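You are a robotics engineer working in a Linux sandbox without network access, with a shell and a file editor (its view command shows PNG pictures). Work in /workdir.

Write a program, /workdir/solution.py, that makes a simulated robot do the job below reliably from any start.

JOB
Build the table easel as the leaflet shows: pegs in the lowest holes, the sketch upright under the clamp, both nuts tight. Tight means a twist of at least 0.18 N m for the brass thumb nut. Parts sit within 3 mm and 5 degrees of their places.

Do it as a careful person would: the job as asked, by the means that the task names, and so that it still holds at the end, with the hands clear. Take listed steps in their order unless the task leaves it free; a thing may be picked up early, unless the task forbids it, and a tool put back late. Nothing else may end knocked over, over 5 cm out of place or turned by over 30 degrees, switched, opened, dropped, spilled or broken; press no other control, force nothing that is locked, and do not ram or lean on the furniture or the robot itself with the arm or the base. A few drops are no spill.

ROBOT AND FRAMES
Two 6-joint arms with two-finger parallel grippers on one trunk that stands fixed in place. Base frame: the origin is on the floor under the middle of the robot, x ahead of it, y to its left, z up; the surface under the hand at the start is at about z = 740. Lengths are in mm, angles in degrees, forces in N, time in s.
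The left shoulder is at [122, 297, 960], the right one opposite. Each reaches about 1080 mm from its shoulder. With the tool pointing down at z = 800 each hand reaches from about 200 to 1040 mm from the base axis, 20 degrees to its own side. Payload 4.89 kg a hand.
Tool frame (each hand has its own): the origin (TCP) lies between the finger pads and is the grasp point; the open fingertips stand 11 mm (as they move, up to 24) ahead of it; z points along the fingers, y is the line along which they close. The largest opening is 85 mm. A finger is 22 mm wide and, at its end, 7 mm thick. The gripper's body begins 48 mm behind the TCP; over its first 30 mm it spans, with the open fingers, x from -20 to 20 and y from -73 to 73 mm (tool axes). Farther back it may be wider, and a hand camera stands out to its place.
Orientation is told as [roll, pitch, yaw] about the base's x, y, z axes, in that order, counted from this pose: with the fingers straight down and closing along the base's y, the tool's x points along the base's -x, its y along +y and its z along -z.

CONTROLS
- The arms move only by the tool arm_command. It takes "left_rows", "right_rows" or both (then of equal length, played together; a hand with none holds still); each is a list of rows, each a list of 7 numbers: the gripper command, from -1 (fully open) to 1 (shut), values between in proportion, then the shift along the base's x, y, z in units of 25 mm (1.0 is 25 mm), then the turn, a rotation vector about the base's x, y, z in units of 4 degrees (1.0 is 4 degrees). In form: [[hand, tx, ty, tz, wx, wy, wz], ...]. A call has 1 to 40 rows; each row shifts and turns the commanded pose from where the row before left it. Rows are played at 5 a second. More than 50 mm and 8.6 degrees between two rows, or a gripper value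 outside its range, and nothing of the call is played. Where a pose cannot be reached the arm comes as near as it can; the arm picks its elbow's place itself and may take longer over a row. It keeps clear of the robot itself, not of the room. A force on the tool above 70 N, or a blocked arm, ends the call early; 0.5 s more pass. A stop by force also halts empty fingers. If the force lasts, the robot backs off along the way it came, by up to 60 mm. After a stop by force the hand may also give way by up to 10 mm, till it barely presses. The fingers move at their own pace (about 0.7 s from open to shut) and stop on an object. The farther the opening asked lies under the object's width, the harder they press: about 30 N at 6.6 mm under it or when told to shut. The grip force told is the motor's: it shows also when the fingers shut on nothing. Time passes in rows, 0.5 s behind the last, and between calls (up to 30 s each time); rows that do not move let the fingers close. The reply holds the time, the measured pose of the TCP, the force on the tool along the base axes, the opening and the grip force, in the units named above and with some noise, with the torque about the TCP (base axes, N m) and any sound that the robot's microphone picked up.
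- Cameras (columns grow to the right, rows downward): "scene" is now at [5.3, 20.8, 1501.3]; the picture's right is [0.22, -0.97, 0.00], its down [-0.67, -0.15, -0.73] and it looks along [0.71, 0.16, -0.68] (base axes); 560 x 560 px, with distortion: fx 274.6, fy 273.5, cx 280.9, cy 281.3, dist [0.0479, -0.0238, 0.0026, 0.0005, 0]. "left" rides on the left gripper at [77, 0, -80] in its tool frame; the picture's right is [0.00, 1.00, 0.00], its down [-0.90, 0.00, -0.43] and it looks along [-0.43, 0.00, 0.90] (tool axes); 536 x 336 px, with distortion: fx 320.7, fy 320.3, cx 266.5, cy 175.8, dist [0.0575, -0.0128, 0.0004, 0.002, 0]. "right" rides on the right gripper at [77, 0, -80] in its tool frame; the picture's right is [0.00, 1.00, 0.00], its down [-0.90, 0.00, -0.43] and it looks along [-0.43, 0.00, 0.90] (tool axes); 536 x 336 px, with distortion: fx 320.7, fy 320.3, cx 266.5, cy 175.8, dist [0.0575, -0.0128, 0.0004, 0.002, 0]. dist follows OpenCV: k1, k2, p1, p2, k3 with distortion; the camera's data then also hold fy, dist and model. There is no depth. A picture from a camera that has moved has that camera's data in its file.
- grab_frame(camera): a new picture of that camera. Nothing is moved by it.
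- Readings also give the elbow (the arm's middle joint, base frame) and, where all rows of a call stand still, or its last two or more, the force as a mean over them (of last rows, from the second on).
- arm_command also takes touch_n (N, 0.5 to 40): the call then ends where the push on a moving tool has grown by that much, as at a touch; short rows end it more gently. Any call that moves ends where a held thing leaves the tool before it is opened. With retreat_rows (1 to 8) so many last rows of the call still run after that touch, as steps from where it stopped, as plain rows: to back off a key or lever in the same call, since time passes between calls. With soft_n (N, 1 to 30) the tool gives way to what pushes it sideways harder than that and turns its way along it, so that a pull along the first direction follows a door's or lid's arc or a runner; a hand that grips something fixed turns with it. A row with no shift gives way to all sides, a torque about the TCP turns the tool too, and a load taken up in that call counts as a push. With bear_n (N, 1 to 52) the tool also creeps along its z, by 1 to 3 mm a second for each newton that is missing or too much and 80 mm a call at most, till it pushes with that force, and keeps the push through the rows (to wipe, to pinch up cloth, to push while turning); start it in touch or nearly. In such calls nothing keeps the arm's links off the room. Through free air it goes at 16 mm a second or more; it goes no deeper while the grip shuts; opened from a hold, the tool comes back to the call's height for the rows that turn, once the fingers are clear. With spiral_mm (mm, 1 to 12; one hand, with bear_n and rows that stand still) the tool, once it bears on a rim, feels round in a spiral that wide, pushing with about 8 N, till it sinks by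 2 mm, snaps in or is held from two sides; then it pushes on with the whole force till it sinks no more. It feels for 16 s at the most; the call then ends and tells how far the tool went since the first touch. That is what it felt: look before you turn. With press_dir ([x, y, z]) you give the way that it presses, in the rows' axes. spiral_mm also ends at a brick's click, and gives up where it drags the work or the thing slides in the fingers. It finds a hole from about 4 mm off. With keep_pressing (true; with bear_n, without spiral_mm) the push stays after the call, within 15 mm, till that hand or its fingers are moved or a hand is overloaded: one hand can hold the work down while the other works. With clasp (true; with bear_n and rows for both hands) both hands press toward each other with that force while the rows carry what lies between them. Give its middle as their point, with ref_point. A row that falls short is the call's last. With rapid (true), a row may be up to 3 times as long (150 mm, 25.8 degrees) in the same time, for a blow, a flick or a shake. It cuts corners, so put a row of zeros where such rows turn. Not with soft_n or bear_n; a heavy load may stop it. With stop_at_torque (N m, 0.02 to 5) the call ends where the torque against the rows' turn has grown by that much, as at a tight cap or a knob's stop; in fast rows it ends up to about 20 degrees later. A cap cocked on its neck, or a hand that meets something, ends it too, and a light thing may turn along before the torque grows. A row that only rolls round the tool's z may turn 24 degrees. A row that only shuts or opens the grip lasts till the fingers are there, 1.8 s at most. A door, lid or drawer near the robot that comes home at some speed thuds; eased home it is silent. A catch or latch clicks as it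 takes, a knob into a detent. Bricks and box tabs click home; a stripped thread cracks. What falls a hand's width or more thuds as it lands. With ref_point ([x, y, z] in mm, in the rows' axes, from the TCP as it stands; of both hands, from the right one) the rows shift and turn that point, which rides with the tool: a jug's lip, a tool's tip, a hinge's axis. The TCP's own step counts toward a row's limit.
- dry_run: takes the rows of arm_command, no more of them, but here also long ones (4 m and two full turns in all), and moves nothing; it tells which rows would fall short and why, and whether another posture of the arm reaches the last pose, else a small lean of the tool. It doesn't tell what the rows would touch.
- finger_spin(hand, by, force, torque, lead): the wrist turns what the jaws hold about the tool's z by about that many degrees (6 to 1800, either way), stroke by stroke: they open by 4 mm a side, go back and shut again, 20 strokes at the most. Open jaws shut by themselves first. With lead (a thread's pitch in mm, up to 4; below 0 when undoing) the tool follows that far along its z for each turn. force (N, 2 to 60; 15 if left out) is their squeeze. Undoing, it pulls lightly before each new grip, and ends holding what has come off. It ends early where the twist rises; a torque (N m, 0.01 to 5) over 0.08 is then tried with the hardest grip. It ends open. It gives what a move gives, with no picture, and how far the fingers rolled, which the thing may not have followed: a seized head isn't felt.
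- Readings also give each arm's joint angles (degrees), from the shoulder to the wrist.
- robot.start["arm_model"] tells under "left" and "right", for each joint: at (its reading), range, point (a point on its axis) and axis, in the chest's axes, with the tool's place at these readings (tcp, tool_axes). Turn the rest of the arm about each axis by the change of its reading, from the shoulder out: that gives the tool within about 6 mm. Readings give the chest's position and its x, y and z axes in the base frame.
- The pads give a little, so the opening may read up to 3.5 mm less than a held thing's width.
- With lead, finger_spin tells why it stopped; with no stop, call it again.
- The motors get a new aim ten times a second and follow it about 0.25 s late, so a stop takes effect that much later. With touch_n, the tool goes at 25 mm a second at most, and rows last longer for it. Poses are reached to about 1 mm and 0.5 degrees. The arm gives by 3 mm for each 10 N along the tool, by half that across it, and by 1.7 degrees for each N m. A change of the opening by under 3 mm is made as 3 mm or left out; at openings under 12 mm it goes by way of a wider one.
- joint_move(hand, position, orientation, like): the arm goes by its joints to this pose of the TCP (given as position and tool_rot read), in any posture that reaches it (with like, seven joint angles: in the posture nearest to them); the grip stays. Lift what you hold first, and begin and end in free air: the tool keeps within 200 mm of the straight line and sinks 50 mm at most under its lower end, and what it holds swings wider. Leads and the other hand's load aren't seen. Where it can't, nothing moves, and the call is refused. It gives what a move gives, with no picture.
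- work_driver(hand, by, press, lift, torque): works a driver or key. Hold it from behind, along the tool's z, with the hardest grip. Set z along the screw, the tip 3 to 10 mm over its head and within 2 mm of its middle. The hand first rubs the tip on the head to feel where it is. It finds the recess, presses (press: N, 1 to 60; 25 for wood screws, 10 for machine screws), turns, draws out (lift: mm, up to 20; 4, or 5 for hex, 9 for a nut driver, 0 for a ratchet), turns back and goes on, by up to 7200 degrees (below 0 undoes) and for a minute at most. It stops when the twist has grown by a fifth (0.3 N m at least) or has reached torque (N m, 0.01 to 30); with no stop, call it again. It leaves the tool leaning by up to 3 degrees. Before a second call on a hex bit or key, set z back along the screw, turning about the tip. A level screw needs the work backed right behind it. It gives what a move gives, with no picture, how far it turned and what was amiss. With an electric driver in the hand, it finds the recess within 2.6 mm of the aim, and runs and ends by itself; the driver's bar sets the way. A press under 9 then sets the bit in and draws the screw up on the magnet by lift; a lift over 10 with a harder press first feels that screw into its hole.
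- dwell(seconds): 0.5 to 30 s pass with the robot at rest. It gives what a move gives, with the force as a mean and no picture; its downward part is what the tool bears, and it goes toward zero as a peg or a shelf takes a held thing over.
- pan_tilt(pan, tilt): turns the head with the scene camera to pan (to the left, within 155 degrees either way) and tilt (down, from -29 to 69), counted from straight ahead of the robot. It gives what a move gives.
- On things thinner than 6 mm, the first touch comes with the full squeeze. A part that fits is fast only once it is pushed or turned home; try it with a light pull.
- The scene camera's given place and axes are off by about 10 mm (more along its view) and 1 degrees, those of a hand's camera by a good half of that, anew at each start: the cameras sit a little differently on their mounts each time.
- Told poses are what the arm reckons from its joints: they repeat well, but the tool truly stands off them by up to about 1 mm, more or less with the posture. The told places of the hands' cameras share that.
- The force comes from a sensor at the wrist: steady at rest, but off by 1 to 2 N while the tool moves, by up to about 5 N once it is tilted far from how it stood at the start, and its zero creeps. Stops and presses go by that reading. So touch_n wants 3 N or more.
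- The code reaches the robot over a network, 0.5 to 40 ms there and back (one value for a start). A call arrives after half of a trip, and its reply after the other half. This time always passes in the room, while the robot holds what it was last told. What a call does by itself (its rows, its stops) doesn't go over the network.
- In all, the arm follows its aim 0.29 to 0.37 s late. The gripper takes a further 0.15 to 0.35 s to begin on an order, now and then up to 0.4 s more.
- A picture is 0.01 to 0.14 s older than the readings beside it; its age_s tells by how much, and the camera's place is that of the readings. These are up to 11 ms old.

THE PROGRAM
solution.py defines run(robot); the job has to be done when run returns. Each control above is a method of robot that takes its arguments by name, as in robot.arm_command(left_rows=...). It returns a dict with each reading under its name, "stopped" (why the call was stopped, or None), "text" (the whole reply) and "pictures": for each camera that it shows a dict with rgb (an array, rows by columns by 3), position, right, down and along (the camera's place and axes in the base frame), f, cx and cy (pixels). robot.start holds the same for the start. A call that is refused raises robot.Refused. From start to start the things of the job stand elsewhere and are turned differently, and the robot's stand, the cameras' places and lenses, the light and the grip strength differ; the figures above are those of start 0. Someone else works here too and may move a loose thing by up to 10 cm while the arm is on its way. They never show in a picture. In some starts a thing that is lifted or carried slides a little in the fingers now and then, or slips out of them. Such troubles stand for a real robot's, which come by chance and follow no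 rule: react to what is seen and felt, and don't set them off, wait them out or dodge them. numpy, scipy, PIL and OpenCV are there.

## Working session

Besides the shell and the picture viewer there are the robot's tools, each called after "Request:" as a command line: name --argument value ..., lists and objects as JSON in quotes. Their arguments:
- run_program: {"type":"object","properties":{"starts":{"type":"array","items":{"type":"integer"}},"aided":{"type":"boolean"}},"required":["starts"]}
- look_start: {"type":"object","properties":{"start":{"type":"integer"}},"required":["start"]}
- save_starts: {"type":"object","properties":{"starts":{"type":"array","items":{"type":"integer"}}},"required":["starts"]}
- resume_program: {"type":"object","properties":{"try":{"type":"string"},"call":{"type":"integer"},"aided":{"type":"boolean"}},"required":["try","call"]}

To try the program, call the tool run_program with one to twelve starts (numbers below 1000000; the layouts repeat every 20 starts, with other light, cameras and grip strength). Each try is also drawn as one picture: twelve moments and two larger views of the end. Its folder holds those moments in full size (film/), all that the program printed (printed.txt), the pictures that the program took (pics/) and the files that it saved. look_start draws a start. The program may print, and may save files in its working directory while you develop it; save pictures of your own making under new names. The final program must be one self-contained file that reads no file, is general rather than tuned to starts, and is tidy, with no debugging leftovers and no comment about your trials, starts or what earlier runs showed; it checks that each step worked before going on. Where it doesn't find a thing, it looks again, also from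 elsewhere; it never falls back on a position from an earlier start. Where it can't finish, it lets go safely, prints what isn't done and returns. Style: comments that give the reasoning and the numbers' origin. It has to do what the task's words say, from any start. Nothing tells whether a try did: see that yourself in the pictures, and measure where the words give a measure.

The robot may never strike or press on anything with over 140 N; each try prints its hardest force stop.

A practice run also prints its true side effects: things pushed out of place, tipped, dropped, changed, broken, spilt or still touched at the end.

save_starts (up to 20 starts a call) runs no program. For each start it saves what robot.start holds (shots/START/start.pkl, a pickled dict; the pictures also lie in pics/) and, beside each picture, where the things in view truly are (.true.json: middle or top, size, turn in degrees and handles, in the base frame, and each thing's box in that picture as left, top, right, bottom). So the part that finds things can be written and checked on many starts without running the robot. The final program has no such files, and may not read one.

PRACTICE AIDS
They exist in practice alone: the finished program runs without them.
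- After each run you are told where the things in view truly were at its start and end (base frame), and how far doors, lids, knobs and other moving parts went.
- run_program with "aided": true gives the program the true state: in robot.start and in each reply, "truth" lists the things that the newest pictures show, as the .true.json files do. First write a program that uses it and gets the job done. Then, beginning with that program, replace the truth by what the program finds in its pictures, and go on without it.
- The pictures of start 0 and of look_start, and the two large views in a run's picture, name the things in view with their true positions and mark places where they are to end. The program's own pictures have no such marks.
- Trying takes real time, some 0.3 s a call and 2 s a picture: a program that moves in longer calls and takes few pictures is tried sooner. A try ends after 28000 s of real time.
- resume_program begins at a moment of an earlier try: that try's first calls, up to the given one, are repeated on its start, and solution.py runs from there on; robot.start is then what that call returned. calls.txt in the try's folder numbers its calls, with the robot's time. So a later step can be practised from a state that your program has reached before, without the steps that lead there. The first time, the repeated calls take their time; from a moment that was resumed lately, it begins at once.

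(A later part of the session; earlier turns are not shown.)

```bash
cd /workdir/dev && cat p7_sight.py
```

```text
# ---------------------------------------------------------------------------
# Finding things: by colour in a plan of the table, then exactly by their edges.
# ---------------------------------------------------------------------------
TEAL, GREY, WOOD, DARK, BRASS, FOUND, UNKNOWN = range(7)
# How far a resting thing's pose may be off, in mm and degrees. From afar, its height is better
# taken from what it lies on; close up, the arm's own error of up to 1 mm shows in it.
FROM_AFAR = (10, 10, 1e-3, 1e-3, 1e-3, 5)
CLOSE_UP = (10, 10, 0.7, 1e-3, 1e-3, 5)

# Kind: colour, the heights it may lie at, and the ways it can rest. The first of each is
# how the kit is laid out; the others count once the thing has fallen or is missed.
# Big things come first, as what they cover is left out of the search for the next.
LOOKS = {
    "base": (WOOD, [0], [shift()]),
    "leaflet": (GREY, [0], [shift()]),
    "canvas": (GREY, [8, 0], [shift(), rx(90), rx(-90)]),
    "block": (DARK, [0], [shift()]),
    "ledge": (WOOD, [0], [shift(), rx(173), rx(90), rx(-90)]),
    "clamp": (WOOD, [0], [shift(), FLIP, rx(90), rx(-90)]),
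    "upright": (WOOD, [0], [ry(90) @ rz(90), ry(90)]),
    "rail": (WOOD, [0], [shift(), rx(90)]),
    "cup": (GREY, [0], [shift(), FLIP, ry(86.3)]),
    "nut": (BRASS, [20, 0], [shift(), FLIP, ry(90)]),
    "washer": (BRASS, [28, 20, 0], [shift()]),
    "peg": (DARK, [0, 20], [shift(), ry(90)]),
}


def colours(view):
    """Each pixel's colour class. Against the table top, the first two tints are about
    (0.32, 0) for white and steel, (0.52, -0.33) for beech, (0.56, -0.22) for walnut and
    (0.58, -0.8) for brass; beech is lighter than the table and walnut darker."""
    red, blue, light = np.moveaxis(view.tints() - view.arm.teal, 2, 0)
    bare = np.hypot(red, blue) < 0.1
    light = light - (np.median(light[bare]) if bare.mean() > 0.03 else 0)     # the exposure follows the view
    # Where red is overexposed, the other two tints have to tell what is not table.
    red = np.where((view.rgb[..., 0] > 250) & ((blue < -0.15) | (light > 0.25)), np.maximum(red, 0.4), red)
    warm = (red > 0.2) & (blue < -0.22 * red)
    return np.select([view.blind, warm & (blue < -0.55), warm & (light > -0.15), warm, red > 0.18],
                     [UNKNOWN, BRASS, WOOD, DARK, GREY], TEAL).astype(np.uint8)


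def share(traces):
    """The share of the edge points that have a step within a pixel."""
    return sum(t.worth[np.abs(t.miss) < 1].sum() for t in traces) / (sum(t.worth.sum() for t in traces) + 3)


def fit(views, things, pivot, sigma, screens=(), reaches=(8, 4, 2.5)):
    """The move, along and about the pivot's axes, that lays the things on their edges
    together, and the share of the edges that are then met."""
    def move(x):
        return pivot @ twist(x) @ inv(pivot)

    pairs = list(itertools.product(views, things))
    x, traces = adjust([(v, t.shape, [*screens, *(s for o in things if o is not t for s in o.solids())]) for v, t in pairs],
                       lambda x: [inv(v.pose) @ move(x) @ t.pose for v, t in pairs], sigma, reaches)
    return move(x), share(traces)


def sketch_seen(views, pose):
    """From -1 to 1: whether the canvas's front shows the yellow lemons over the blue band.
    Its edges look the same from all sides, so this tells its front and its top."""
    votes = []
    for view in views:
        if unit(apply(inv(pose), view.pose[:3, 3]))[1] < -0.2:
            blue = view.tints()[..., 1] - view.arm.teal[1]
            for xs, z, low, high in (((-35, -20, 15, 30), 52, -9, -0.4), ((-80, -70, 70, 80), 9, 0.15, 9)):
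                uv = view.project(apply(pose, [(x, -8, z) for x in xs]))
                votes += [low < blue[int(v), int(u)] < high for u, v in uv[view.shows(uv)]]
    return (2 * sum(votes) - len(votes)) / (len(votes) + 2)


def figure(kind, rest):
    """A resting thing from above: its pose under the middle of its biggest solid's top,
    and that top's length, width and height."""
    if kind == "leaflet":       # it slopes, so only the strip along its foot is at one height
        return shift(0, -20, 0), 425, 40, 10
    solids = placed(SHAPES[kind], rest)
    floor = min(corners(*s)[:, 2].min() for s in solids)
    points = corners(*max(solids, key=lambda s: round(np.prod(s[1]))))
    length, width = np.ptp(points[:, :2], axis=0)
    if kind in ROUND and abs(rest[2, 2]) > 0.9:     # from the inscribed square to one of equal area
        length = width = 1.26 * width
    return moved(rest, [*-points[:, :2].mean(0), -floor]), length, width, points[:, 2].max() - floor


def distinct(found, apart):
    """Of rows (score, place, ...), best first, those that lie apart from all better ones."""
    kept = []
    for row in sorted(found, key=lambda row: -row[0]):
        if all(np.hypot(*(row[1] - other[1])[:2, 3]) > apart for other in kept):
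            kept.append(row)
    return kept


def locate(views, kind, places, screens):
    """How a fallen thing lies over one of the places on the table: the share of its edges met,
    and its pose. It may lean on something, but needs 0.08 more of its edges to be believed so."""
    def trial(place, rest, leaning):
        under = figure(kind, rest)[0]
        sigma = (10, 10, 6, 12, 12, 12) if leaning else (10, 10, 0.7, 1e-3, 1e-3, 12)
        move, edges = fit(views, [Thing(kind, place @ under)], place, sigma, screens, (14, 8, 4, 2.5))
        pose = move @ place @ under
        middle = Thing(kind, pose).middle()
        buried = hidden(middle[None], middle + Z, screens)[0]
        sketch = sketch_seen(views, pose) if kind == "canvas" else 0
        return edges - 0.08 * leaning - buried + 0.2 * sketch, pose, move @ place, rest

    _, heights, rests = LOOKS[kind]
    found = [trial(place @ shift(0, 0, lift) @ rz(yaw), rest, False)
             for place, lift, rest in itertools.product(places, {0, 20, *heights}, rests)
             for yaw in range(0, 360, 180 if kind not in ROUND else 360 if abs(rest[2, 2]) > 0.9 else 30)]
    found.sort(key=lambda row: -row[0])
    tilts = [shift()] + [turn(sign * np.array(v)) for sign in (-1, 1) for v in ((16, 0, 0), (0, 6, 0), (0, 14, 0))]
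    found += [trial(level, tilt @ rest, True) for _, _, level, rest in found[:4] for tilt in tilts]
    return max(found, key=lambda row: row[0])[:2]


class Plan:
    """The table from above, pieced together from several views."""
    CELL = 2.0
    XS, YS = np.arange(300, 1260, CELL), np.arange(-760, 840, CELL)

    def __init__(self, views, table):
        self.views, self.table = views, table
        self.labels = [colours(v) for v in views]
        # The table top is the hull of the biggest teal patch; all beside it is left out.
        patches, n = ndimage.label(ndimage.binary_opening(self.layer({TEAL: 1}, 0) > 0.5, iterations=3))
        if not n:
            raise Trouble("the table is not in view")
        cells = np.argwhere(patches == 1 + np.bincount(patches.ravel())[1:].argmax())
        self.top = cv2.convexHull(cells.astype(np.int32))[:, 0] * self.CELL + [self.XS[0], self.YS[0]]
        for view, label in zip(views, self.labels):
            hits = view.at_height(np.indices(label.shape[::-1]).T, table)
            label[(inset(self.top, hits[:, :2]) < 0).reshape(label.shape)] = UNKNOWN

    def layer(self, worth, height):
        """For each cell at that height, the mean worth of the colours that the views show;
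        those worth None are left out."""
        worth = np.array([worth.get(colour, 0) for colour in range(UNKNOWN)] + [None], np.float32)
        coarse = [axis.reshape(-1, 8).mean(1) for axis in (self.XS, self.YS)]
        grid = np.stack(np.meshgrid(*coarse, self.table + height, indexing="ij"), -1).reshape(-1, 3)
        votes, seen = 0.0, 0.0
        for view, label in zip(self.views, self.labels):
            uv = view.project(grid).astype(np.float32).reshape(len(coarse[0]), -1, 2)
            cells = cv2.remap(label, cv2.resize(uv, (len(self.YS), len(self.XS))), None, cv2.INTER_NEAREST,
                              borderValue=UNKNOWN)
            votes, seen = votes + np.nan_to_num(worth)[cells], seen + np.isfinite(worth)[cells]
        return (votes / (seen + 0.2)).astype(np.float32)

    def search(self, colour, length, width, height):
        """Up to four places where a patch of that colour and size stands out from a 6 mm band
        round it, each with a score that is 1 for a full patch on the bare table."""
        # What is found already may hide a thing, but for brass it is rather the ground under
        # it. Where brass mirrors the lamp, it is as pale as beech.
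        others = {FOUND: -0.5, DARK: -0.5, WOOD: 0.25} if colour == BRASS else {FOUND: None}
        layer = self.layer({**others, TEAL: -0.5, colour: 0.5}, height)
        space = min(2 + 0.1 * width, 8)
        sizes = [tuple(int((s + 2 * g) / self.CELL) | 1 for s in (width, length)) for g in (0, space, space + 6)]
        areas = np.prod(sizes, axis=1).astype(np.float32)
        side = int(np.hypot(*layer.shape))
        peaks = []
        for yaw in np.arange(0, 180, 4) if length > 1.3 * width else [0]:
            M = cv2.getRotationMatrix2D((layer.shape[1] / 2, layer.shape[0] / 2), -yaw, 1)
            M[:, 2] += (side - np.array(layer.shape[::-1])) / 2
            turned = cv2.warpAffine(layer, M, (side, side))
            inner, middle, outer = (cv2.boxFilter(turned, -1, s, normalize=False) for s in sizes)
            scores = inner / areas[0] - (outer - middle) / (areas[2] - areas[1])
            for _ in range(4):
                _, score, _, at = cv2.minMaxLoc(scores)
                cv2.circle(scores, at, sizes[1][0], -1, -1)
                j, i = cv2.invertAffineTransform(M) @ [*at, 1]
                peaks.append((score, shift(self.XS[0] + i * self.CELL, self.YS[0] + j * self.CELL, self.table) @ rz(yaw)))
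        least = max(0.12, 0.75 * max(score for score, _ in peaks))
        return distinct([peak for peak in peaks if peak[0] > least], 0.5 * length)[:4]

    def candidates(self, kind, anywhere):
        """Likely poses of a thing: the patch's score and place, and the pose under it."""
        colour, heights, rests = LOOKS[kind]
        for lift, rest in itertools.product(*([heights, rests] if anywhere else [heights[:1], rests[:1]])):
            under, length, width, height = figure(kind, rest)
            for score, place in self.search(colour, length, width, lift + height):
                for yaw in (0, 180) if length > 1.3 * width else [0]:
                    yield score, place @ rz(yaw) @ shift(0, 0, lift), under

    def find(self, kind, screens, anywhere=False):
        """Where a thing may be, best first: a merit from 0 to 1, the place, and its pose there."""
        found = []
        for score, place, under in self.candidates(kind, anywhere):
            move, edges = fit(self.views, [Thing(kind, place @ under)], place, FROM_AFAR, screens)
            place = move @ place
            sketch = sketch_seen(self.views, place @ under) if kind == "canvas" else 0
            found.append((np.sqrt(score * edges) + 0.2 * sketch, place, place @ under))
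        return distinct(found, 40)

    def brass(self, pose):
        """How much of a 12 mm square, 6 mm over the pose, shows brass."""
        i, j = ((pose[:2, 3] - [self.XS[0], self.YS[0]]) / self.CELL).astype(int)
        return self.layer({BRASS: 1, FOUND: None}, pose[2, 3] + 6 - self.table)[i - 3:i + 4, j - 3:j + 4].mean()

    def strike_out(self, thing):
        """Leave out of further searches what a found thing covers, but for what lies on the
        block or on the front of the base."""
        for view, label in zip(self.views, self.labels):
            own = view.covered(thing.solids(), 3)
            if thing.kind == "block":
                own &= label == DARK
            if thing.kind == "base":
                own &= (label == WOOD) | ~view.covered([(thing.pose @ shift(0, -36, PLATE), (116, 40, 1))], 0)
            label[own] = FOUND


def inset(polygon, points):
    """How far each point lies inside a convex polygon that runs anticlockwise."""
    inward = unit(np.roll(polygon, -1, 0) - polygon)[:, ::-1] * [-1, 1]
    return (points @ inward.T - (polygon * inward).sum(1)).min(1)


def calibrate(arm, views, base, screens=()):
    """Measure the camera's mount and the base's pose together from views of the base, and
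    in a second round also from the finger pads, which tie the camera to the TCP. Each view
    may be off by the arm's own error: 0.5 mm and 0.1 degrees. Returns the base's pose and
    the share of its edges that were met."""
    pads = [(copy.copy(v), pad_shape(v.width), ()) for v in views]
    for view, _, _ in pads:
        view.blind = np.zeros_like(view.blind)

    def base_at(x):
        return base @ shift(*x[6:9]) @ rz(x[9])

    def poses(x):
        camera = arm.mount @ twist(x[:6])
        return [inv(v.tool @ twist(slip) @ camera) @ base_at(x)
                for v, slip in zip(views, x[10:].reshape(-1, 6))] + [inv(camera)] * len(pads)

    def by_pads(mount):
        x, traces = adjust(pads, lambda x: [inv(moved(mount, x))] * len(pads), [3, 3, 3], (6, 3, 2.5))
        return share(traces), moved(mount, x)

    sigma = [5, 5, 8, 0.8, 0.8, 0.8, 10, 10, 1.5, 3] + [0.5, 0.5, 0.5, 0.1, 0.1, 0.1] * len(views)
    for more, reaches in (([], (20, 14, 8, 4, 2.5)), (pads, (5, 2.5, 2.5))):
        if more:    # a pad has parallel edges 1 mm apart, so its fit starts from several sides
            starts = [moved(arm.mount, step) for step in itertools.product((-2, 2), (0,), (-3, 0, 3))]
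            arm.mount = max(map(by_pads, starts), key=lambda found: found[0])[1]
            for view in views:
                view.hang()
        x, traces = adjust([(v, SHAPES["base"], screens) for v in views] + more, poses, sigma, reaches)
        base, arm.mount = base_at(x), arm.mount @ twist(x[:6])
        for view in views:
            view.hang()
    log("  pads", share(traces[len(views):]))  #DEV
    return base, share(traces[:len(views)])
```

```bash
cd /workdir/dev && cat >> t_72.py <<'E'
for dz in (19,12,6,0):
    T=moved(thing.pose@hold.grip.entry,(0,0,dz)); q,ch=arm.posture(T)
    out=[]
    for i,(a,b) in enumerate(zip(ch,ch[1:])):
        balls=np.c_[np.linspace(a,b,40),np.zeros(40)]
        out.append(min((round(float(Obstacles(t.solids(),[],0).gaps(balls).min())),t.kind) for t in W.things))
    print(dz,out)
E
python3 t_72.py | tail -4; sed -n 310,326p /workdir/runs/035_start75/log.txt | cut -c1-150; grep -n "block\|SEATS\|nut" p3_parts.py
```

```text
19 [(71, 'peg'), (67, 'peg'), (63, 'upright')]
12 [(66, 'peg'), (62, 'peg'), (62, 'upright')]
6 [(61, 'peg'), (57, 'peg'), (61, 'upright')]
0 [(57, 'peg'), (53, 'peg'), (60, 'upright')]
 561.5      [-0.52 -0.16  6.62 -0.3   0.22  0.12] [ 0.12 -0.16  0.54] [0.03 0.02 0.01] 20.00
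 562.4      [-0.2  -0.38  4.45 -0.3   0.22  0.12] [ 0.52 -0.35  0.12] [0.06 0.07 0.01] 20.00
 563.2      [-0.69 -0.95  3.77 -0.23  0.1   0.14] [ 0.78 -0.17  4.13] [0.04 0.07 0.  ] 20.00
 566.9   result [-0.45 -0.45 -0.09  0.16  0.    0.  ] 0.80 [0.8, 0.33, 0.22]
 566.9 == checkpoint 13
 566.9 take nut left merit -9.2 cost 0.0 opening 48
 570.8   arrived 1.24 0.22
 577.1   arrived 1.17 0.32
 577.1 sight nut [ 0.04  0.1   0.27 -0.   -0.   -0.  ] 0.84
 580.2    # left ['the left forearm leant on something, up to 12 N'] [0.9 0.6 1.2] 49.20
 580.2   down [ 0.07  0.28 -1.41 -0.1  -0.    0.33] [1.  0.5 1.6] None ['the left forearm leant on something, up to 12 N']
 582.0    # left ['the left forearm leant on something, up to 12 N'] [1.  0.5 1.6] 49.20
 582.0   shut [ 0.01  0.79 -1.21  0.2   0.1   0.43] 26.80 19.70 [1.16 0.4  1.01]
 583.7    # left ['the left forearm leant on something, up to 10 N'] [1.16 0.4  1.01] 26.80
 588.4   arrived 1.73 0.27
 588.4   in hand [-0.12  0.02  0.01 -0.    0.    0.  ] 0.86
 588.4   easel [-3.67  0.55 -0.34 -0.   -0.    0.33] 0.74
16:SOCKETS = shift(0, 28.6, 57.3) @ rx(-10)            # top of the base's block, leaning back
22:ROUND = ("peg", "washer", "nut", "cup")
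23:SEATS = {                                           # where the block keeps its small parts
24:    "nut": [shift(60, -28, 20), shift(60, 28, 20)],
129:def block_shape():
130:    """The small parts' block, with a ridge under each washer."""
132:    s.solids += [(seat @ shift(0, 0, -4), np.array([4.0, 18.0, 4.0])) for seat in SEATS["washer"]]
151:    "nut": turned_shape((0, 4, 15, 15), (5, 15, 25.8, 25), bore=5.9),
153:    "block": block_shape(),
```

```bash
cd /workdir/dev && cat > t_72b.py <<'E'
from vw import *
import re
from mont import mont
from t_st import state
W=state('035_start72',7)
among,hold,thing=W.best_way('ledge',STEPS[4][1]); arm=hold.arm
print(arm.range, arm.points.round(), arm.axes.round(2))
im=cv2.imread('/workdir/runs/035_start72/film/09_489s.png'); print(im.shape)
cv2.imwrite('/workdir/m0.png',cv2.resize(im[150:420,130:480],None,fx=3,fy=3,interpolation=cv2.INTER_CUBIC))
E
python3 t_72b.py; cat x_dev.py
```

```text
[[-170.  170.]
 [ -95.  112.]
 [   2.  164.]
 [ -66.  273.]
 [-170.  170.]
 [-175.  175.]] [[  60. -420.  960.]
 [   4. -294.  960.]
 [ 222. -340. 1345.]
 [ 566. -185. 1237.]
 [ 514.  -70. 1237.]
 [ 605.  -28. 1137.]] [[ 0.    0.    1.  ]
 [-0.41  0.91  0.  ]
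 [-0.41  0.91  0.  ]
 [ 0.41 -0.91  0.  ]
 [-0.91 -0.41  0.  ]
 [-0.    0.   -1.  ]]
(400, 640, 3)
import pickle,os,time,base64
np.set_printoptions(precision=2,suppress=True,linewidth=200)
DEV={'n':0,'W':None,'shots':True}
def log(*a):
    W=DEV['W']; t=max(x.reply['time_s'] for x in W.arms) if W else 0
    print('%6.1f'%t,*[('%.2f'%x if isinstance(x,float) else x) for x in a],flush=True,file=DEV.setdefault('file',None) or DEV.update(file=open('log.txt','w')) or DEV['file'])
def heard(a):
    if DEV['W'] and extra(a): log('   #',a.side,extra(a),a.force,a.width)
def shot(name,v,things,screens=(),s=2):
    if not DEV['shots']: return
    v=copy.copy(v); v.load=[]
    im=cv2.resize(v.rgb[:,:,::-1],None,fx=s,fy=s,interpolation=cv2.INTER_CUBIC)
    for th in things:
        t=Trace(v,th.shape,inv(v.pose)@th.pose,[*screens,*[b for o in things if o is not th for b in o.solids()]]).search(2.5); m=t.match(np.zeros(len(t.uv)),1)[0]
        for p,mm in zip(t.uv,m): cv2.circle(im,tuple((((p+.5)*s-.5)*16).round().astype(int)),14,(0,255,0) if abs(mm)<.7 else (255,0,0) if abs(mm)<2 else (0,0,255),-1,cv2.LINE_AA,4)
    DEV['n']+=1; cv2.imwrite('s%03d_%s.jpg'%(DEV['n'],name),im,[cv2.IMWRITE_JPEG_QUALITY,88])
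def keep(v):
    W=DEV['W']; DEV['v']=DEV.get('v',0)+1
    if DEV['shots']:
        pickle.dump(dict(rgb=v.rgb,f=v.f[0],fy=v.f[1],cx=v.c[0],cy=v.c[1],dist=v.dist,tool=v.tool,width=v.width,side=v.arm.side,mount=v.arm.mount,teal=v.arm.teal,table=W.table,top=W.top,time=v.arm.reply['time_s'],
            things=[(t.kind,t.pose,t.place,t.held) for t in W.things if t.kind in SHAPES]),open('v%03d.pkl'%DEV['v'],'wb'))
    return v
def extra(a): return [l.split('; the commanded')[0].replace('the force on the tool changed by as much as was asked','TOUCH') for l in a.reply['text'].split('\n') if not l.startswith(('left_','right_','left joints','right joints','chest','head','time_s'))] or ''
def checkpoint(W,step):
    st=dict(step=step,table=W.table,top=W.top,things=[(t.kind,t.pose,t.place) for t in W.things],arms=[(a.mount,a.teal,a.opening,a.aim) for a in W.arms],time=max(x.reply['time_s'] for x in W.arms))
    pickle.dump(st,open('state_%02d.pkl'%(step+100*DEV.setdefault(step,0)),'wb')); log('== checkpoint',step+100*DEV[step]); DEV[step]+=1
def restore(W,st):
    W.table,W.top=st['table'],st['top']; W.things=[]
    for k,p,pl in st['things']:
        p=twist(untwist(p)); t=Thing(k,p); t.place=pl; W.things.append(t)
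        if k=='base': W.base=t
    for a,(m,te,o,aim) in zip(W.arms,st['arms']): a.mount,a.teal,a.opening,a.aim=m,te,o,aim
    return st['step']
```

View /workdir/m0.png

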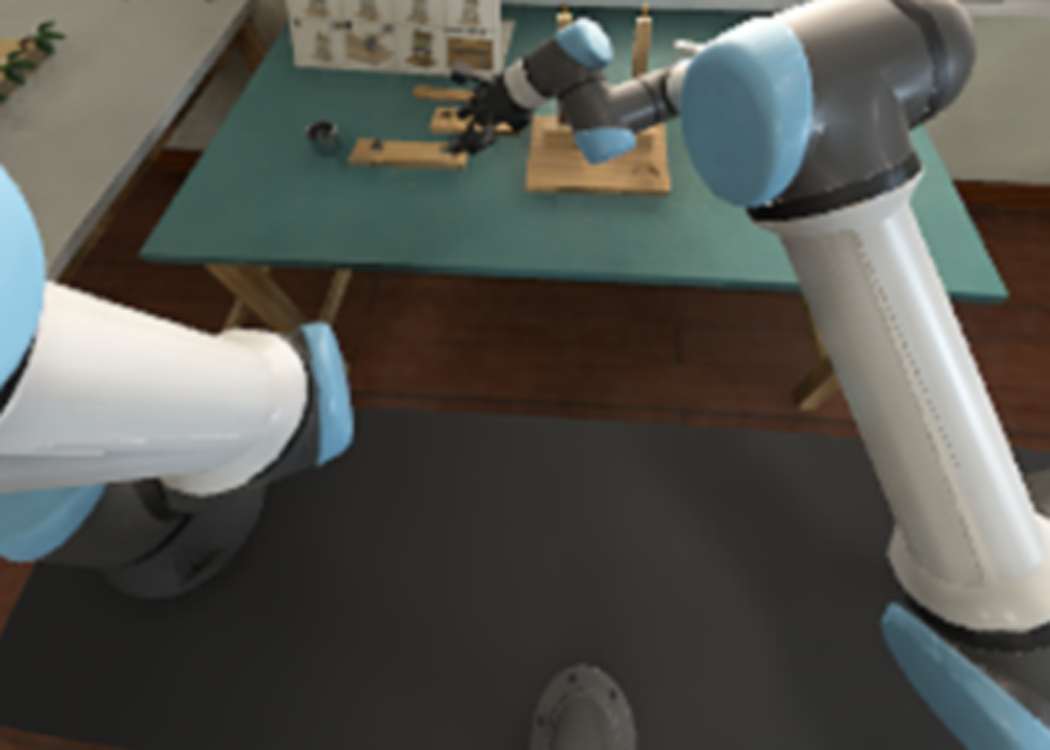

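```bash
cd /workdir/dev && cat > t_72c.py <<'E'
from t_st import *
def near(W,arm,T,but=()):
    q,ch=arm.posture(T); out=[]
    for i,(a,b) in enumerate(zip(ch,ch[1:])):
        P=np.linspace(a,b,41); balls=np.c_[P,np.zeros(41)]
        r=[]
        for t in W.things:
            g=Obstacles(t.solids(),[],0).gaps(balls); r.append((round(float(g.min())),t.kind,int(g.argmin())))
        out.append(sorted(r)[:2])
    print(q.round(),ch.round().tolist()); print('   ',out)
W=state('035_start75',13)
among,hold,thing=W.best_way('nut',STEPS[10][1]); print(hold.arm.side,hold.merit,thing.pose[:3,3], (thing.pose@hold.grip.entry)[:3,2], W.base.pose[:3,3])
for dz in (10,1.5): near(W,hold.arm,moved(thing.pose@hold.grip.entry,(0,0,dz)))
W=state('035_start72',7)
among,hold,thing=W.best_way('ledge',STEPS[4][1])
for dz in (11,): near(W,hold.arm,moved(thing.pose@hold.grip.entry,(0,0,dz)))
E
python3 t_72c.py; sed -n 326,330p /workdir/runs/035_start75/log.txt | cut -c1-150
```

```text
left -9.140654610973742 [ 627.85 -199.15  760.04] [-0.  0. -1.] [606.73 119.01 741.23]
[ 38.  59.  52. 111.  90.  64.] [[341.0, 189.0, 1179.0], [628.0, -38.0, 1038.0], [549.0, -137.0, 1038.0], [628.0, -199.0, 1038.0]]
    [[(61, 'rail', 38), (74, 'washer', 39)], [(63, 'rail', 0), (75, 'washer', 0)], [(179, 'rail', 0), (181, 'canvas', 0)]]
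[ 38.  59.  53. 112.  90.  64.] [[343.0, 188.0, 1176.0], [628.0, -38.0, 1029.0], [549.0, -137.0, 1029.0], [628.0, -199.0, 1029.0]]
    [[(56, 'rail', 38), (70, 'clamp', 36)], [(59, 'rail', 0), (72, 'washer', 0)], [(178, 'rail', 0), (179, 'canvas', 0)]]
[ 31.  57.  83. 170.  50. 132.] [[365.0, -231.0, 1188.0], [581.0, -103.0, 887.0], [516.0, 6.0, 887.0], [591.0, 50.0, 937.0]]
    [[(65, 'peg', 40), (71, 'upright', 40)], [(61, 'peg', 8), (71, 'upright', 0)], [(62, 'upright', 40), (89, 'peg', 26)]]
 588.4   easel [-3.67  0.55 -0.34 -0.   -0.    0.33] 0.74
 588.4   mate [-0.07  0.07 -0.01 -0.08 -0.06 -0.  ] 0.80 top [-0.31  0.39 -0.01]
 590.0   in hand [-0.18  0.01  0.02 -0.    0.    0.  ] 0.86
 590.0   mate [-0.04 -0.04  0.08  0.01 -0.03 -0.  ] 0.85 top [-0.45  0.29  0.07]
 592.0   in hand [-0.22  0.02  0.04 -0.    0.    0.  ] 0.84
```

```bash
cd /workdir/dev && cat t_hand.py | head -20; cat > t_75.py <<'E'
from vw import *
import sys
run=sys.argv[1]; t1=float(sys.argv[2]); at=np.array([float(x) for x in sys.argv[3:5]])
fs=sorted(glob.glob(f'/workdir/runs/{run}/v*.pkl')); ts=[pickle.load(open(f,'rb'))['time'] for f in fs]
fs=[f for f,t in zip(fs,ts) if t<=t1+.05][-5:]
L=[load(None,f) for f in fs]; W=L[-1][0]; views=[l[2] for l in L]
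print([(t.kind,t.pose[:3,3].round()) for t in W.things if t.place is None])
W.things=[t for t in W.things if not (t.kind=='nut' and t.place is None)]
place=shift(*at,W.table); ims=[]
for lift in (0,20):
  for rest in LOOKS['nut'][2][:2]:
    under=figure('nut',rest)[0]; pl=place@shift(0,0,lift)
    move,e=fit(views,[Thing('nut',pl@under)],pl,(10,10,.7,1e-3,1e-3,12),W.solids(),(14,8,4,2.5))
    t=Thing('nut',move@pl@under); print(lift,rest[2,2],e,t.middle(),hidden(t.middle()[None],t.middle()+Z,W.solids()))
    if lift==20: ims+=[zoom(v,[t],t.middle(),40,4,W.solids()) for v in views]
from mont import mont
mont(ims,'/workdir/m0.png',5,1)
E
python3 t_75.py 035_start75 832.7 667 -155.7
```

```text
# t_hand.py RUN:TIME ... : zoomed in-hand views with the stored held pose
from vw import *
import sys
from mont import mont
def find(run,tm):
    c=[(abs(d['time']-tm),p) for p in sorted(glob.glob(f'/workdir/runs/{run}/v*.pkl')) for d in [pickle.load(open(p,'rb'))] if any(t[3] is not None for t in d['things']) and d['time']<tm+.2]
    return min(c)[1]
if __name__=='__main__':
    ims=[]
    for a in sys.argv[1:]:
        run,tm=a.split(':'); W,arm,v=load(None,find('028_start'+run if len(run)<4 else run,float(tm)))
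        im=zoom(v,[arm.load],arm.pose@np.array([0,0,25,1.])[:3] if 0 else apply(arm.pose,(0,0,25)),half=96,s=2)[::-1,::-1].copy(); cv2.putText(im,a+' '+arm.load.kind,(4,16),0,.55,(0,255,255),1); ims.append(im)
    mont(ims,'/workdir/m0.png',4,1,flip=False)
[('holder', array([ 792., -144.,  740.])), ('leaflet', array([904., 471., 740.])), ('block', array([ 660., -141.,  740.])), ('cup', array([ 518., -251.,  740.]))]
0 1.0 0.0 [ 667.   -155.7   747.54] [ True]
0 -1.0 0.0 [ 667.   -155.7   747.54] [ True]
20 1.0 0.948051948051948 [ 667.01 -155.63  767.43] [ True]
20 -1.0 0.5287958115183246 [ 667.21 -155.61  771.31] [False]
```

View /workdir/m0.png

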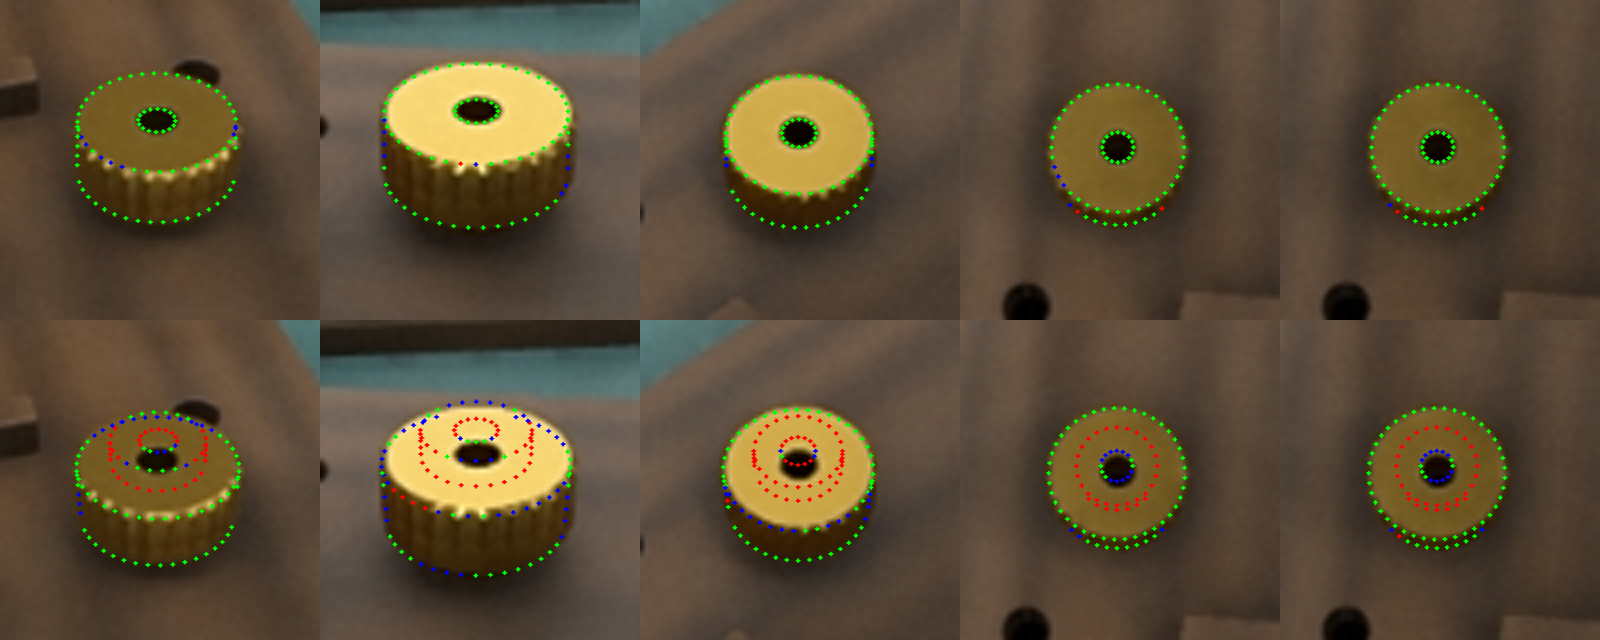

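```bash
cd /workdir/dev && grep -n "def hidden" -A22 p*.py; sed -n 125,156p p3_parts.py; cat p2_shapes.py | sed -n 1,60p
```

```text
p2_shapes.py:79:def hidden(points, eye, solids, grow=-0.3):
p2_shapes.py-80-    """Which points lie behind one of the boxes, seen from the eye."""
p2_shapes.py-81-    out = np.zeros(len(points), bool)
p2_shapes.py-82-    for pose, half in solids:
p2_shapes.py-83-        back = inv(pose)
p2_shapes.py-84-        p, e = apply(back, points), apply(back, eye)
p2_shapes.py-85-        d = e - p
p2_shapes.py-86-        d[np.abs(d) < 1e-9] = 1e-9
p2_shapes.py-87-        t0, t1 = (-half - grow - p) / d, (half + grow - p) / d
p2_shapes.py-88-        near, far = np.minimum(t0, t1).max(1), np.maximum(t0, t1).min(1)
p2_shapes.py-89-        out |= (near < far) & (far > 0) & (near < 1)
p2_shapes.py-90-    return out
p2_shapes.py-91-
p2_shapes.py-92-
p2_shapes.py-93-def placed(shape, pose):
p2_shapes.py-94-    """The shape's solids at a pose."""
p2_shapes.py-95-    return [(pose @ p, half) for p, half in shape.solids]
p2_shapes.py-96-
p2_shapes.py-97-
p2_shapes.py-98-def corners(pose, half):
p2_shapes.py-99-    return apply(pose, list(itertools.product(*[(-h, h) for h in half])))
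    s.solids.append((shift(0, 75, 2), np.array([212.0, 75.0, 2.0])))
    return s


def block_shape():
    """The small parts' block, with a ridge under each washer."""
    s = plain_shape((200, 100, 20))
    s.solids += [(seat @ shift(0, 0, -4), np.array([4.0, 18.0, 4.0])) for seat in SEATS["washer"]]
    return s


def holder_shape():
    s = plain_shape((120, 70, 8))
    s.solids.append((shift(0, 0, 15), np.array([60.0, 16.0, 15.0])))
    return s


SHAPES = {
    "base": base_shape(),
    "upright": upright_shape(),
    "peg": peg_shape(),
    "ledge": slider_shape(200),
    "canvas": plain_shape(CANVAS),
    "clamp": slider_shape(164),
    "rail": rail_shape(),
    "washer": turned_shape((0, 2, 21, 21), bore=6.4),
    "nut": turned_shape((0, 4, 15, 15), (5, 15, 25.8, 25), bore=5.9),
    "cup": cup_shape(),
    "block": block_shape(),
    "holder": holder_shape(),
    "leaflet": leaflet_shape(),
}


# ---------------------------------------------------------------------------
# Shapes: the edges by which a thing is seen, and the solids by which it hides
# other things and stands in the hand's way.
# ---------------------------------------------------------------------------
class Shape:
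    def __init__(self):
        self.samples = []   # point, tangent, worth, normals of the two faces at the edge
        self.rounds = []    # cylinders and cones, whose outline depends on the viewpoint
        self.solids = []    # (pose, half sizes) of boxes

    def edge(self, a, b, n1, n2=None, step=4.0):
        a, b = np.asarray(a, float), np.asarray(b, float)
        length = np.linalg.norm(b - a)
        n = max(3, int(length / step))
        inset = min(1.5, 0.2 * length) / length     # corners blur into the next edge
        worth = min(1, 60 / length)                 # a long edge also fits when slid along itself
        for t in np.linspace(inset, 1 - inset, n):
            self.samples.append(np.r_[a + t * (b - a), (b - a) / length, worth, n1, n1 if n2 is None else n2])

    def box(self, size, pose, skip=()):
        """A box; skip names faces or pairs of faces ("-z", "+y+z") that show no edges."""
        half = np.asarray(size, float) / 2
        self.solids.append((pose, half))
        for i, j in ((0, 1), (0, 2), (1, 2)):
            k = 3 - i - j
            for si, sj in itertools.product((-1, 1), repeat=2):
                fi, fj = "-+"[si > 0] + "xyz"[i], "-+"[sj > 0] + "xyz"[j]
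                if fi in skip or fj in skip or fi + fj in skip:
                    continue
                ends = np.zeros((2, 3))
                ends[:, i], ends[:, j], ends[:, k] = si * half[i], sj * half[j], (-half[k], half[k])
                self.edge(*apply(pose, ends), si * pose[:3, i], sj * pose[:3, j])

    def rim(self, pose, width, depth):
        """The rim of a square hole in the face whose outward normal is the pose's z."""
        corners = apply(pose, np.array([[-1, -1, 0], [1, -1, 0], [1, 1, 0], [-1, 1, 0]]) * [width / 2, depth / 2, 0])
        for a, b in zip(corners, np.roll(corners, -1, 0)):
            self.edge(a, b, pose[:3, 2], step=2.0)

    def ring(self, pose, diameter, outer=False):
        """A round edge in the face whose outward normal is the pose's z."""
        for a in np.linspace(0, 2 * np.pi, int(np.clip(1.6 * diameter, 16, 56)), endpoint=False):
            out = pose[:3, :3] @ [np.cos(a), np.sin(a), 0]
            n = pose[:3, 2]
            self.samples.append(np.r_[pose[:3, 3] + out * diameter / 2, np.cross(n, out), 1, n, out if outer else n])

    def round(self, pose, z0, z1, d0, d1=None):
        """The side of a cylinder or cone along the pose's z."""
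        d1 = d0 if d1 is None else d1
        self.rounds.append((pose, z0, z1, d0 / 2, d1 / 2))

    def seen_from(self, eye):
        """The edge points that face an eye given in the shape's frame, with tangents and worths."""
        if not isinstance(self.samples, np.ndarray):
            self.samples = np.array(self.samples).reshape(-1, 13)
        s = self.samples
        to_eye = unit(eye - s[:, :3])
        facing = np.c_[(s[:, 7:10] * to_eye).sum(1), (s[:, 10:] * to_eye).sum(1)]
```

```bash
cd /workdir/runs && grep "found block" 035_start75/log.txt 035_start79/log.txt | cut -c1-120; /workdir/dev/lg.sh 035_start71 9 0;  /workdir/dev/lg.sh 035_start76 4 0; grep -h "AGAIN\|stuck\|SLID\|spiral\|poked" 035_start*/log.txt | cut -c1-140; grep -c "" 035_start*/log.txt | tr '\n' ' '
```

```text
035_start75/log.txt:  34.4   found block 0.91 [ 659.89 -141.14  740.47] -94
035_start75/log.txt: 810.5   found block 0.92 [ 659.94 -140.93  740.04] 86
035_start75/log.txt: 870.0   found block 0.91 [ 659.8  -140.89  740.04] 86
035_start75/log.txt: 933.0   found block 0.94 [ 660.08 -141.06  740.04] 86
035_start75/log.txt: 995.9   found block 0.92 [ 660.06 -141.07  740.04] 86
035_start75/log.txt:1056.7   found block 0.91 [ 659.84 -141.04  740.04] 86
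035_start79/log.txt:  34.1   found block 0.93 [ 574.8  -174.59  740.19] 95
035_start79/log.txt: 779.1   found block 0.94 [ 574.98 -174.66  739.75] -85
035_start79/log.txt: 839.0   found block 0.92 [ 575.13 -174.57  739.75] 95
035_start79/log.txt: 900.4   found block 0.94 [ 575.16 -174.27  739.75] 95
035_start79/log.txt: 966.6   found block 0.94 [ 575.16 -174.5   739.75] 95
035_start79/log.txt:1027.2   found block 0.92 [ 575.22 -174.64  739.75] 95
 34.2 pads 0.91
 34.2 pads 0.91
 34.2 pads 0.95
 34.2 first sight 0.96 [(array([ 0.49, 3.6 , -1.8 , -0.23, -0.27, -0.03]), np.float64(739.1046964806656), np.float64(0.957817990738612)), (array([ 2.7 , 3.17, -1.96, -0.2
 34.2 == checkpoint 0
 34.2 take upright left merit -26.5 cost 10.0 opening 31
 60.6 sight upright [-0.09 -0.18 0.09 -0. 0. -0.08] 0.96
 63.5 # left ['stopped in row 11 (left hand): TOUCH'] [0.9 0.2 0.2] 30.80
 63.5 down [ 0.04 -0.87 -13.13 0.1 -0.1 0.11] [ 1.1 -0.2 1.9] stopped in row 11 (left hand): TOUCH
 63.5 TROUBLE the fingers met something on the way down to the upright 
--
 865.2 spin 1800 -1.74 40.00 [-0.07 -0.99 -1.24] [ 0.15 0.06 -0.04]
 867.6 result [-0.92 -1.02 -0.8 0.07 0.15 -0. ] 0.92 [0.92, 0.28, 0.28]
 867.6 == checkpoint 14
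 867.6 take nut right merit -0.7 cost 0.0 opening 48
 874.1 sight nut [ 0. 0.74 0.37 -0. 0. -0. ] 0.92
 877.0 down [-0.58 0.2 -0.67 -0.2 -0.1 0.16] [ 0.1 -0.2 0.1] None 
 878.8 shut [-0.58 0.2 -0.47 -0.2 -0.1 0.16] 26.80 43.60 [ 0.09 -0.16 0.2 ]
 884.2 in hand [ 0.38 0.02 0.11 -0. -0. -0. ] 0.92
 884.2 easel [-1.35 -4.86 0.07 0. 0. 0.87] 0.20
 884.2 TROUBLE the easel is not where it was 
 734.0 take nut right merit -2.5 cost 0.0 opening 48
 740.0 sight nut [ 0.06 0.34 0.48 -0. -0. -0.01] 0.93
 742.9 down [-0.74 -0.27 0.51 0.1 0.1 -0.01] [-0.6 -0.6 1.1] None 
 744.8 shut [-0.74 -0.27 0.51 0.1 0.1 -0.01] 0.00 33.60 [-0.85 -0.6 0.91]
 746.7 TROUBLE the fingers did not close on the nut 
 248.4   spiral [ 0.65  1.29  9.39  0.94 -0.32  0.12] [-6.83 -0.12  0.17]
 234.4   SLID
 391.2   stuck 0 0 7.35
 519.2   stuck 0 0 10.10
 525.8   stuck 1.90 0.00 10.37
 532.4   stuck -1.90 0.00 10.18
 539.0   stuck 0.95 1.65 10.26
 545.6   stuck -0.95 -1.65 10.23
 553.0   stuck -0.95 1.65 10.24
 224.3   SLID
 365.3   spiral [-0.23 -1.38  8.76 -0.24 -0.24 -0.14] [-7.25  0.09  0.56]
 290.8   spiral [-2.03  0.32  7.7  -0.06  0.4  -0.13] [-6.76  2.18  1.03]
 507.7   stuck 0 0 8.88
 226.2   spiral [ 0.19  0.95  7.79  0.88 -0.57  0.08] [-6.66 -1.52  1.77]
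 445.2   SLID
 825.3   SLID
1025.8   stuck 0 0 7.36
 412.4   AGAIN 2.76 True
 559.2   SLID
 646.3   SLID
 292.4   SLID
 354.5   AGAIN 2.71 True
 479.5   stuck 0 0 8.47
 486.1   stuck 1.90 0.00 8.68
 172.2   SLID
 190.4   SLID
 340.4   spiral [-2.27 -0.39 11.4  -0.04 -0.25 -0.11] [-7.33 -0.01  0.8 ]
 431.9   SLID
 587.0   SLID
 852.0   SLID
 271.6   spiral [-1.95  1.86  8.28  0.75  0.03 -0.27] [-8.06  0.27  0.61]
 329.3   spiral [-1.76  0.15  5.38 -0.23  1.09  0.29] [-7.12  0.1   1.25]
 539.9   stuck 0 0 9.83
035_start71/log.txt:453 035_start72/log.txt:414 035_start73/log.txt:432 035_start74/log.txt:415 035_start75/log.txt:429 035_start76/log.txt:411 035_start77/log.txt:392 035_start78/log.txt:511 035_start79/log.txt:427 035_start80/log.txt:383 035_start81/log.txt:436 035_start82/log.txt:394 
```

```bash
cd /workdir/runs && grep -h "^ *[0-9.]* *# " 035_start*/log.txt | sed -e 's/^ *[0-9.]* *# \(left\|right\) //; s/\] \[.*//; s/[0-9.]\+/N/g' | sort | uniq -c | sort -rn | cut -c1-220 | head -30; cat /workdir/dev/t_plan.py
```

```text
    109 ['hardest press of base, trunk or arm so far: N N', 'stops so far: N'
     36 ['fingers rolled: N', 'strokes: N'
     18 ['fingers rolled: N', 'strokes: N', 'stopped: the twist at the wrist rose to the torque asked for'
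     14 ['stopped in row N (right hand): TOUCH'
     14 ['stopped in row N (left hand): TOUCH'
      8 ['the right forearm leant on something, up to N N', 'hardest press of base, trunk or arm so far: N N', 'stops so far: N'
      4 ['stopped in row N (right hand): the held thing left the tool'
      3 ['the left forearm leant on something, up to N N'
      2 ['the right tool went since the first touch: [N, -N, N]', 'stopped in row N (right hand): it sank and bears again, or is held from two sides'
      2 ['the right tool went since the first touch: [N, -N, -N]', 'stopped in row N (right hand): it sank and bears again, or is held from two sides'
      2 ['the right forearm leant on something, up to N N', 'hardest press of base, trunk or arm so far: N N', 'stops so far: N', 'stopped in row N (right hand): the arm was blocked (forearm on something outside)'
      2 ['heard: thud', 'stopped in row N (left hand): the held thing left the tool'
      1 ['the left tool went since the first touch: [N, N, N]', 'stopped in row N (left hand): it sank and bears again, or is held from two sides'
      1 ['the left tool went since the first touch: [N, N, -N]', 'stopped in row N (left hand): it sank and bears again, or is held from two sides'
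      1 ['the left tool went since the first touch: [N, -N, -N]', 'stopped in row N (left hand): it sank and bears again, or is held from two sides'
      1 ['stopped in row N (left hand): the held thing left the tool'
# kinematic rehearsal of the whole job on the surveyed layouts
from offline import *
import time,traceback
g=load('x_dev.py'); globals().update(g); DEV['shots']=False; g['extra']=lambda a:''
def play(self,poses,**o):
    if poses: self.aim=self.pose=poses[-1]
    self.width=self.hold.grip.width if self.load else self.opening
    self.robot.rows+=len(poses)
Arm.play=play; Arm.look=lambda s:None
def jaws(self,o):
    self.opening=o; self.width=max(o,self.robot.w); self.squeeze=30
Arm.jaws=jaws
class Sim(Job):
    def sight(s,arm,thing): pass
    def guard_allows(s,*a): return True
    def in_hand(s,arm,v): return 1
    def take(s,thing,hold):
        hold.arm.robot.w=hold.grip.width; s.note+=' %s:%s%.0f'%(thing.kind[:3],hold.arm.side[0].upper(),hold.merit); Job.take(s,thing,hold)
    def set_down(s,arm,spot,doubt=False):
        t=arm.load; s.note+='>(%d,%d)'%tuple(spot[:2,3]); return Job.set_down(s,arm,spot)
    def seat(s,arm,turned):
        t=arm.load; f=FITTINGS[t.kind]; goal=s.base.pose@turned
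        s.travel(arm,s.station(goal,inv(t.held),f,f.looks[0]))
        if t.kind=='peg': h=s.other(arm); s.brace(h,[goal@shift(0,0,d)@inv(t.held) for d in (46,0)]); h.line(h.way_out)
        arm.line(goal@shift(0,0,f.stop)@inv(t.held)); s.let_go(arm,arm.aim@shift(0,0,-50)); t.place=EASEL@inv(FEET)@turned if t.kind=='upright' else turned; t.pose=s.base.pose@t.place; s.park(s.other(arm))
V='-v' in sys.argv
g['log']=print if V else lambda *a:setattr(W,'note',W.note+' [%d|%d,%d,%d]'%a[1:5]) if a[0]=='  brace' else None
for s in [int(a) for a in sys.argv[1:] if a!='-v']:
    t0=time.time(); r=FakeRobot(s); r.rows=0; W=Sim(r); W.note=''; lay=pickle.load(open(f'lay{s}.pkl','rb')); W.top=lay['top']
    W.things=[Thing(k,T) for k,T in lay['things'] if k not in('nut','washer')]; W.base=W.things[0]; W.base.place=shift(); W.base.pose=moved(W.base.pose,(0,0,740-W.base.pose[2,3])); W.table=740.
    B=[t for t in W.things if t.kind=='block'][0]
    if B.pose[1,0]>0: B.pose=B.pose@rz(180)
    B.pose=moved(B.pose,(0,0,W.table-B.pose[2,3]))
    W.things+=[Thing(k,B.pose@T) for k in('nut','washer') for T in SEATS[k]]
    for t in W.things:
        low=t.outline()[:,2].min()-W.table
        if abs(low)<5.5: t.pose=moved(t.pose,(0,0,-low))
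    try:
        W.place_base(); W.note+=' base(%d,%d,%d)'%(*W.base.pose[:2,3],heading(W.base.pose[:3,0])+90)
        W.prepare(); W.note+=' |'
        for k,p in STEPS: W.build(k,p)
    except Trouble as e: W.note+='  !!!! '+str(e)
    print(s,W.note,'rows',r.rows,'%.0fs'%(time.time()-t0),flush=True)
```

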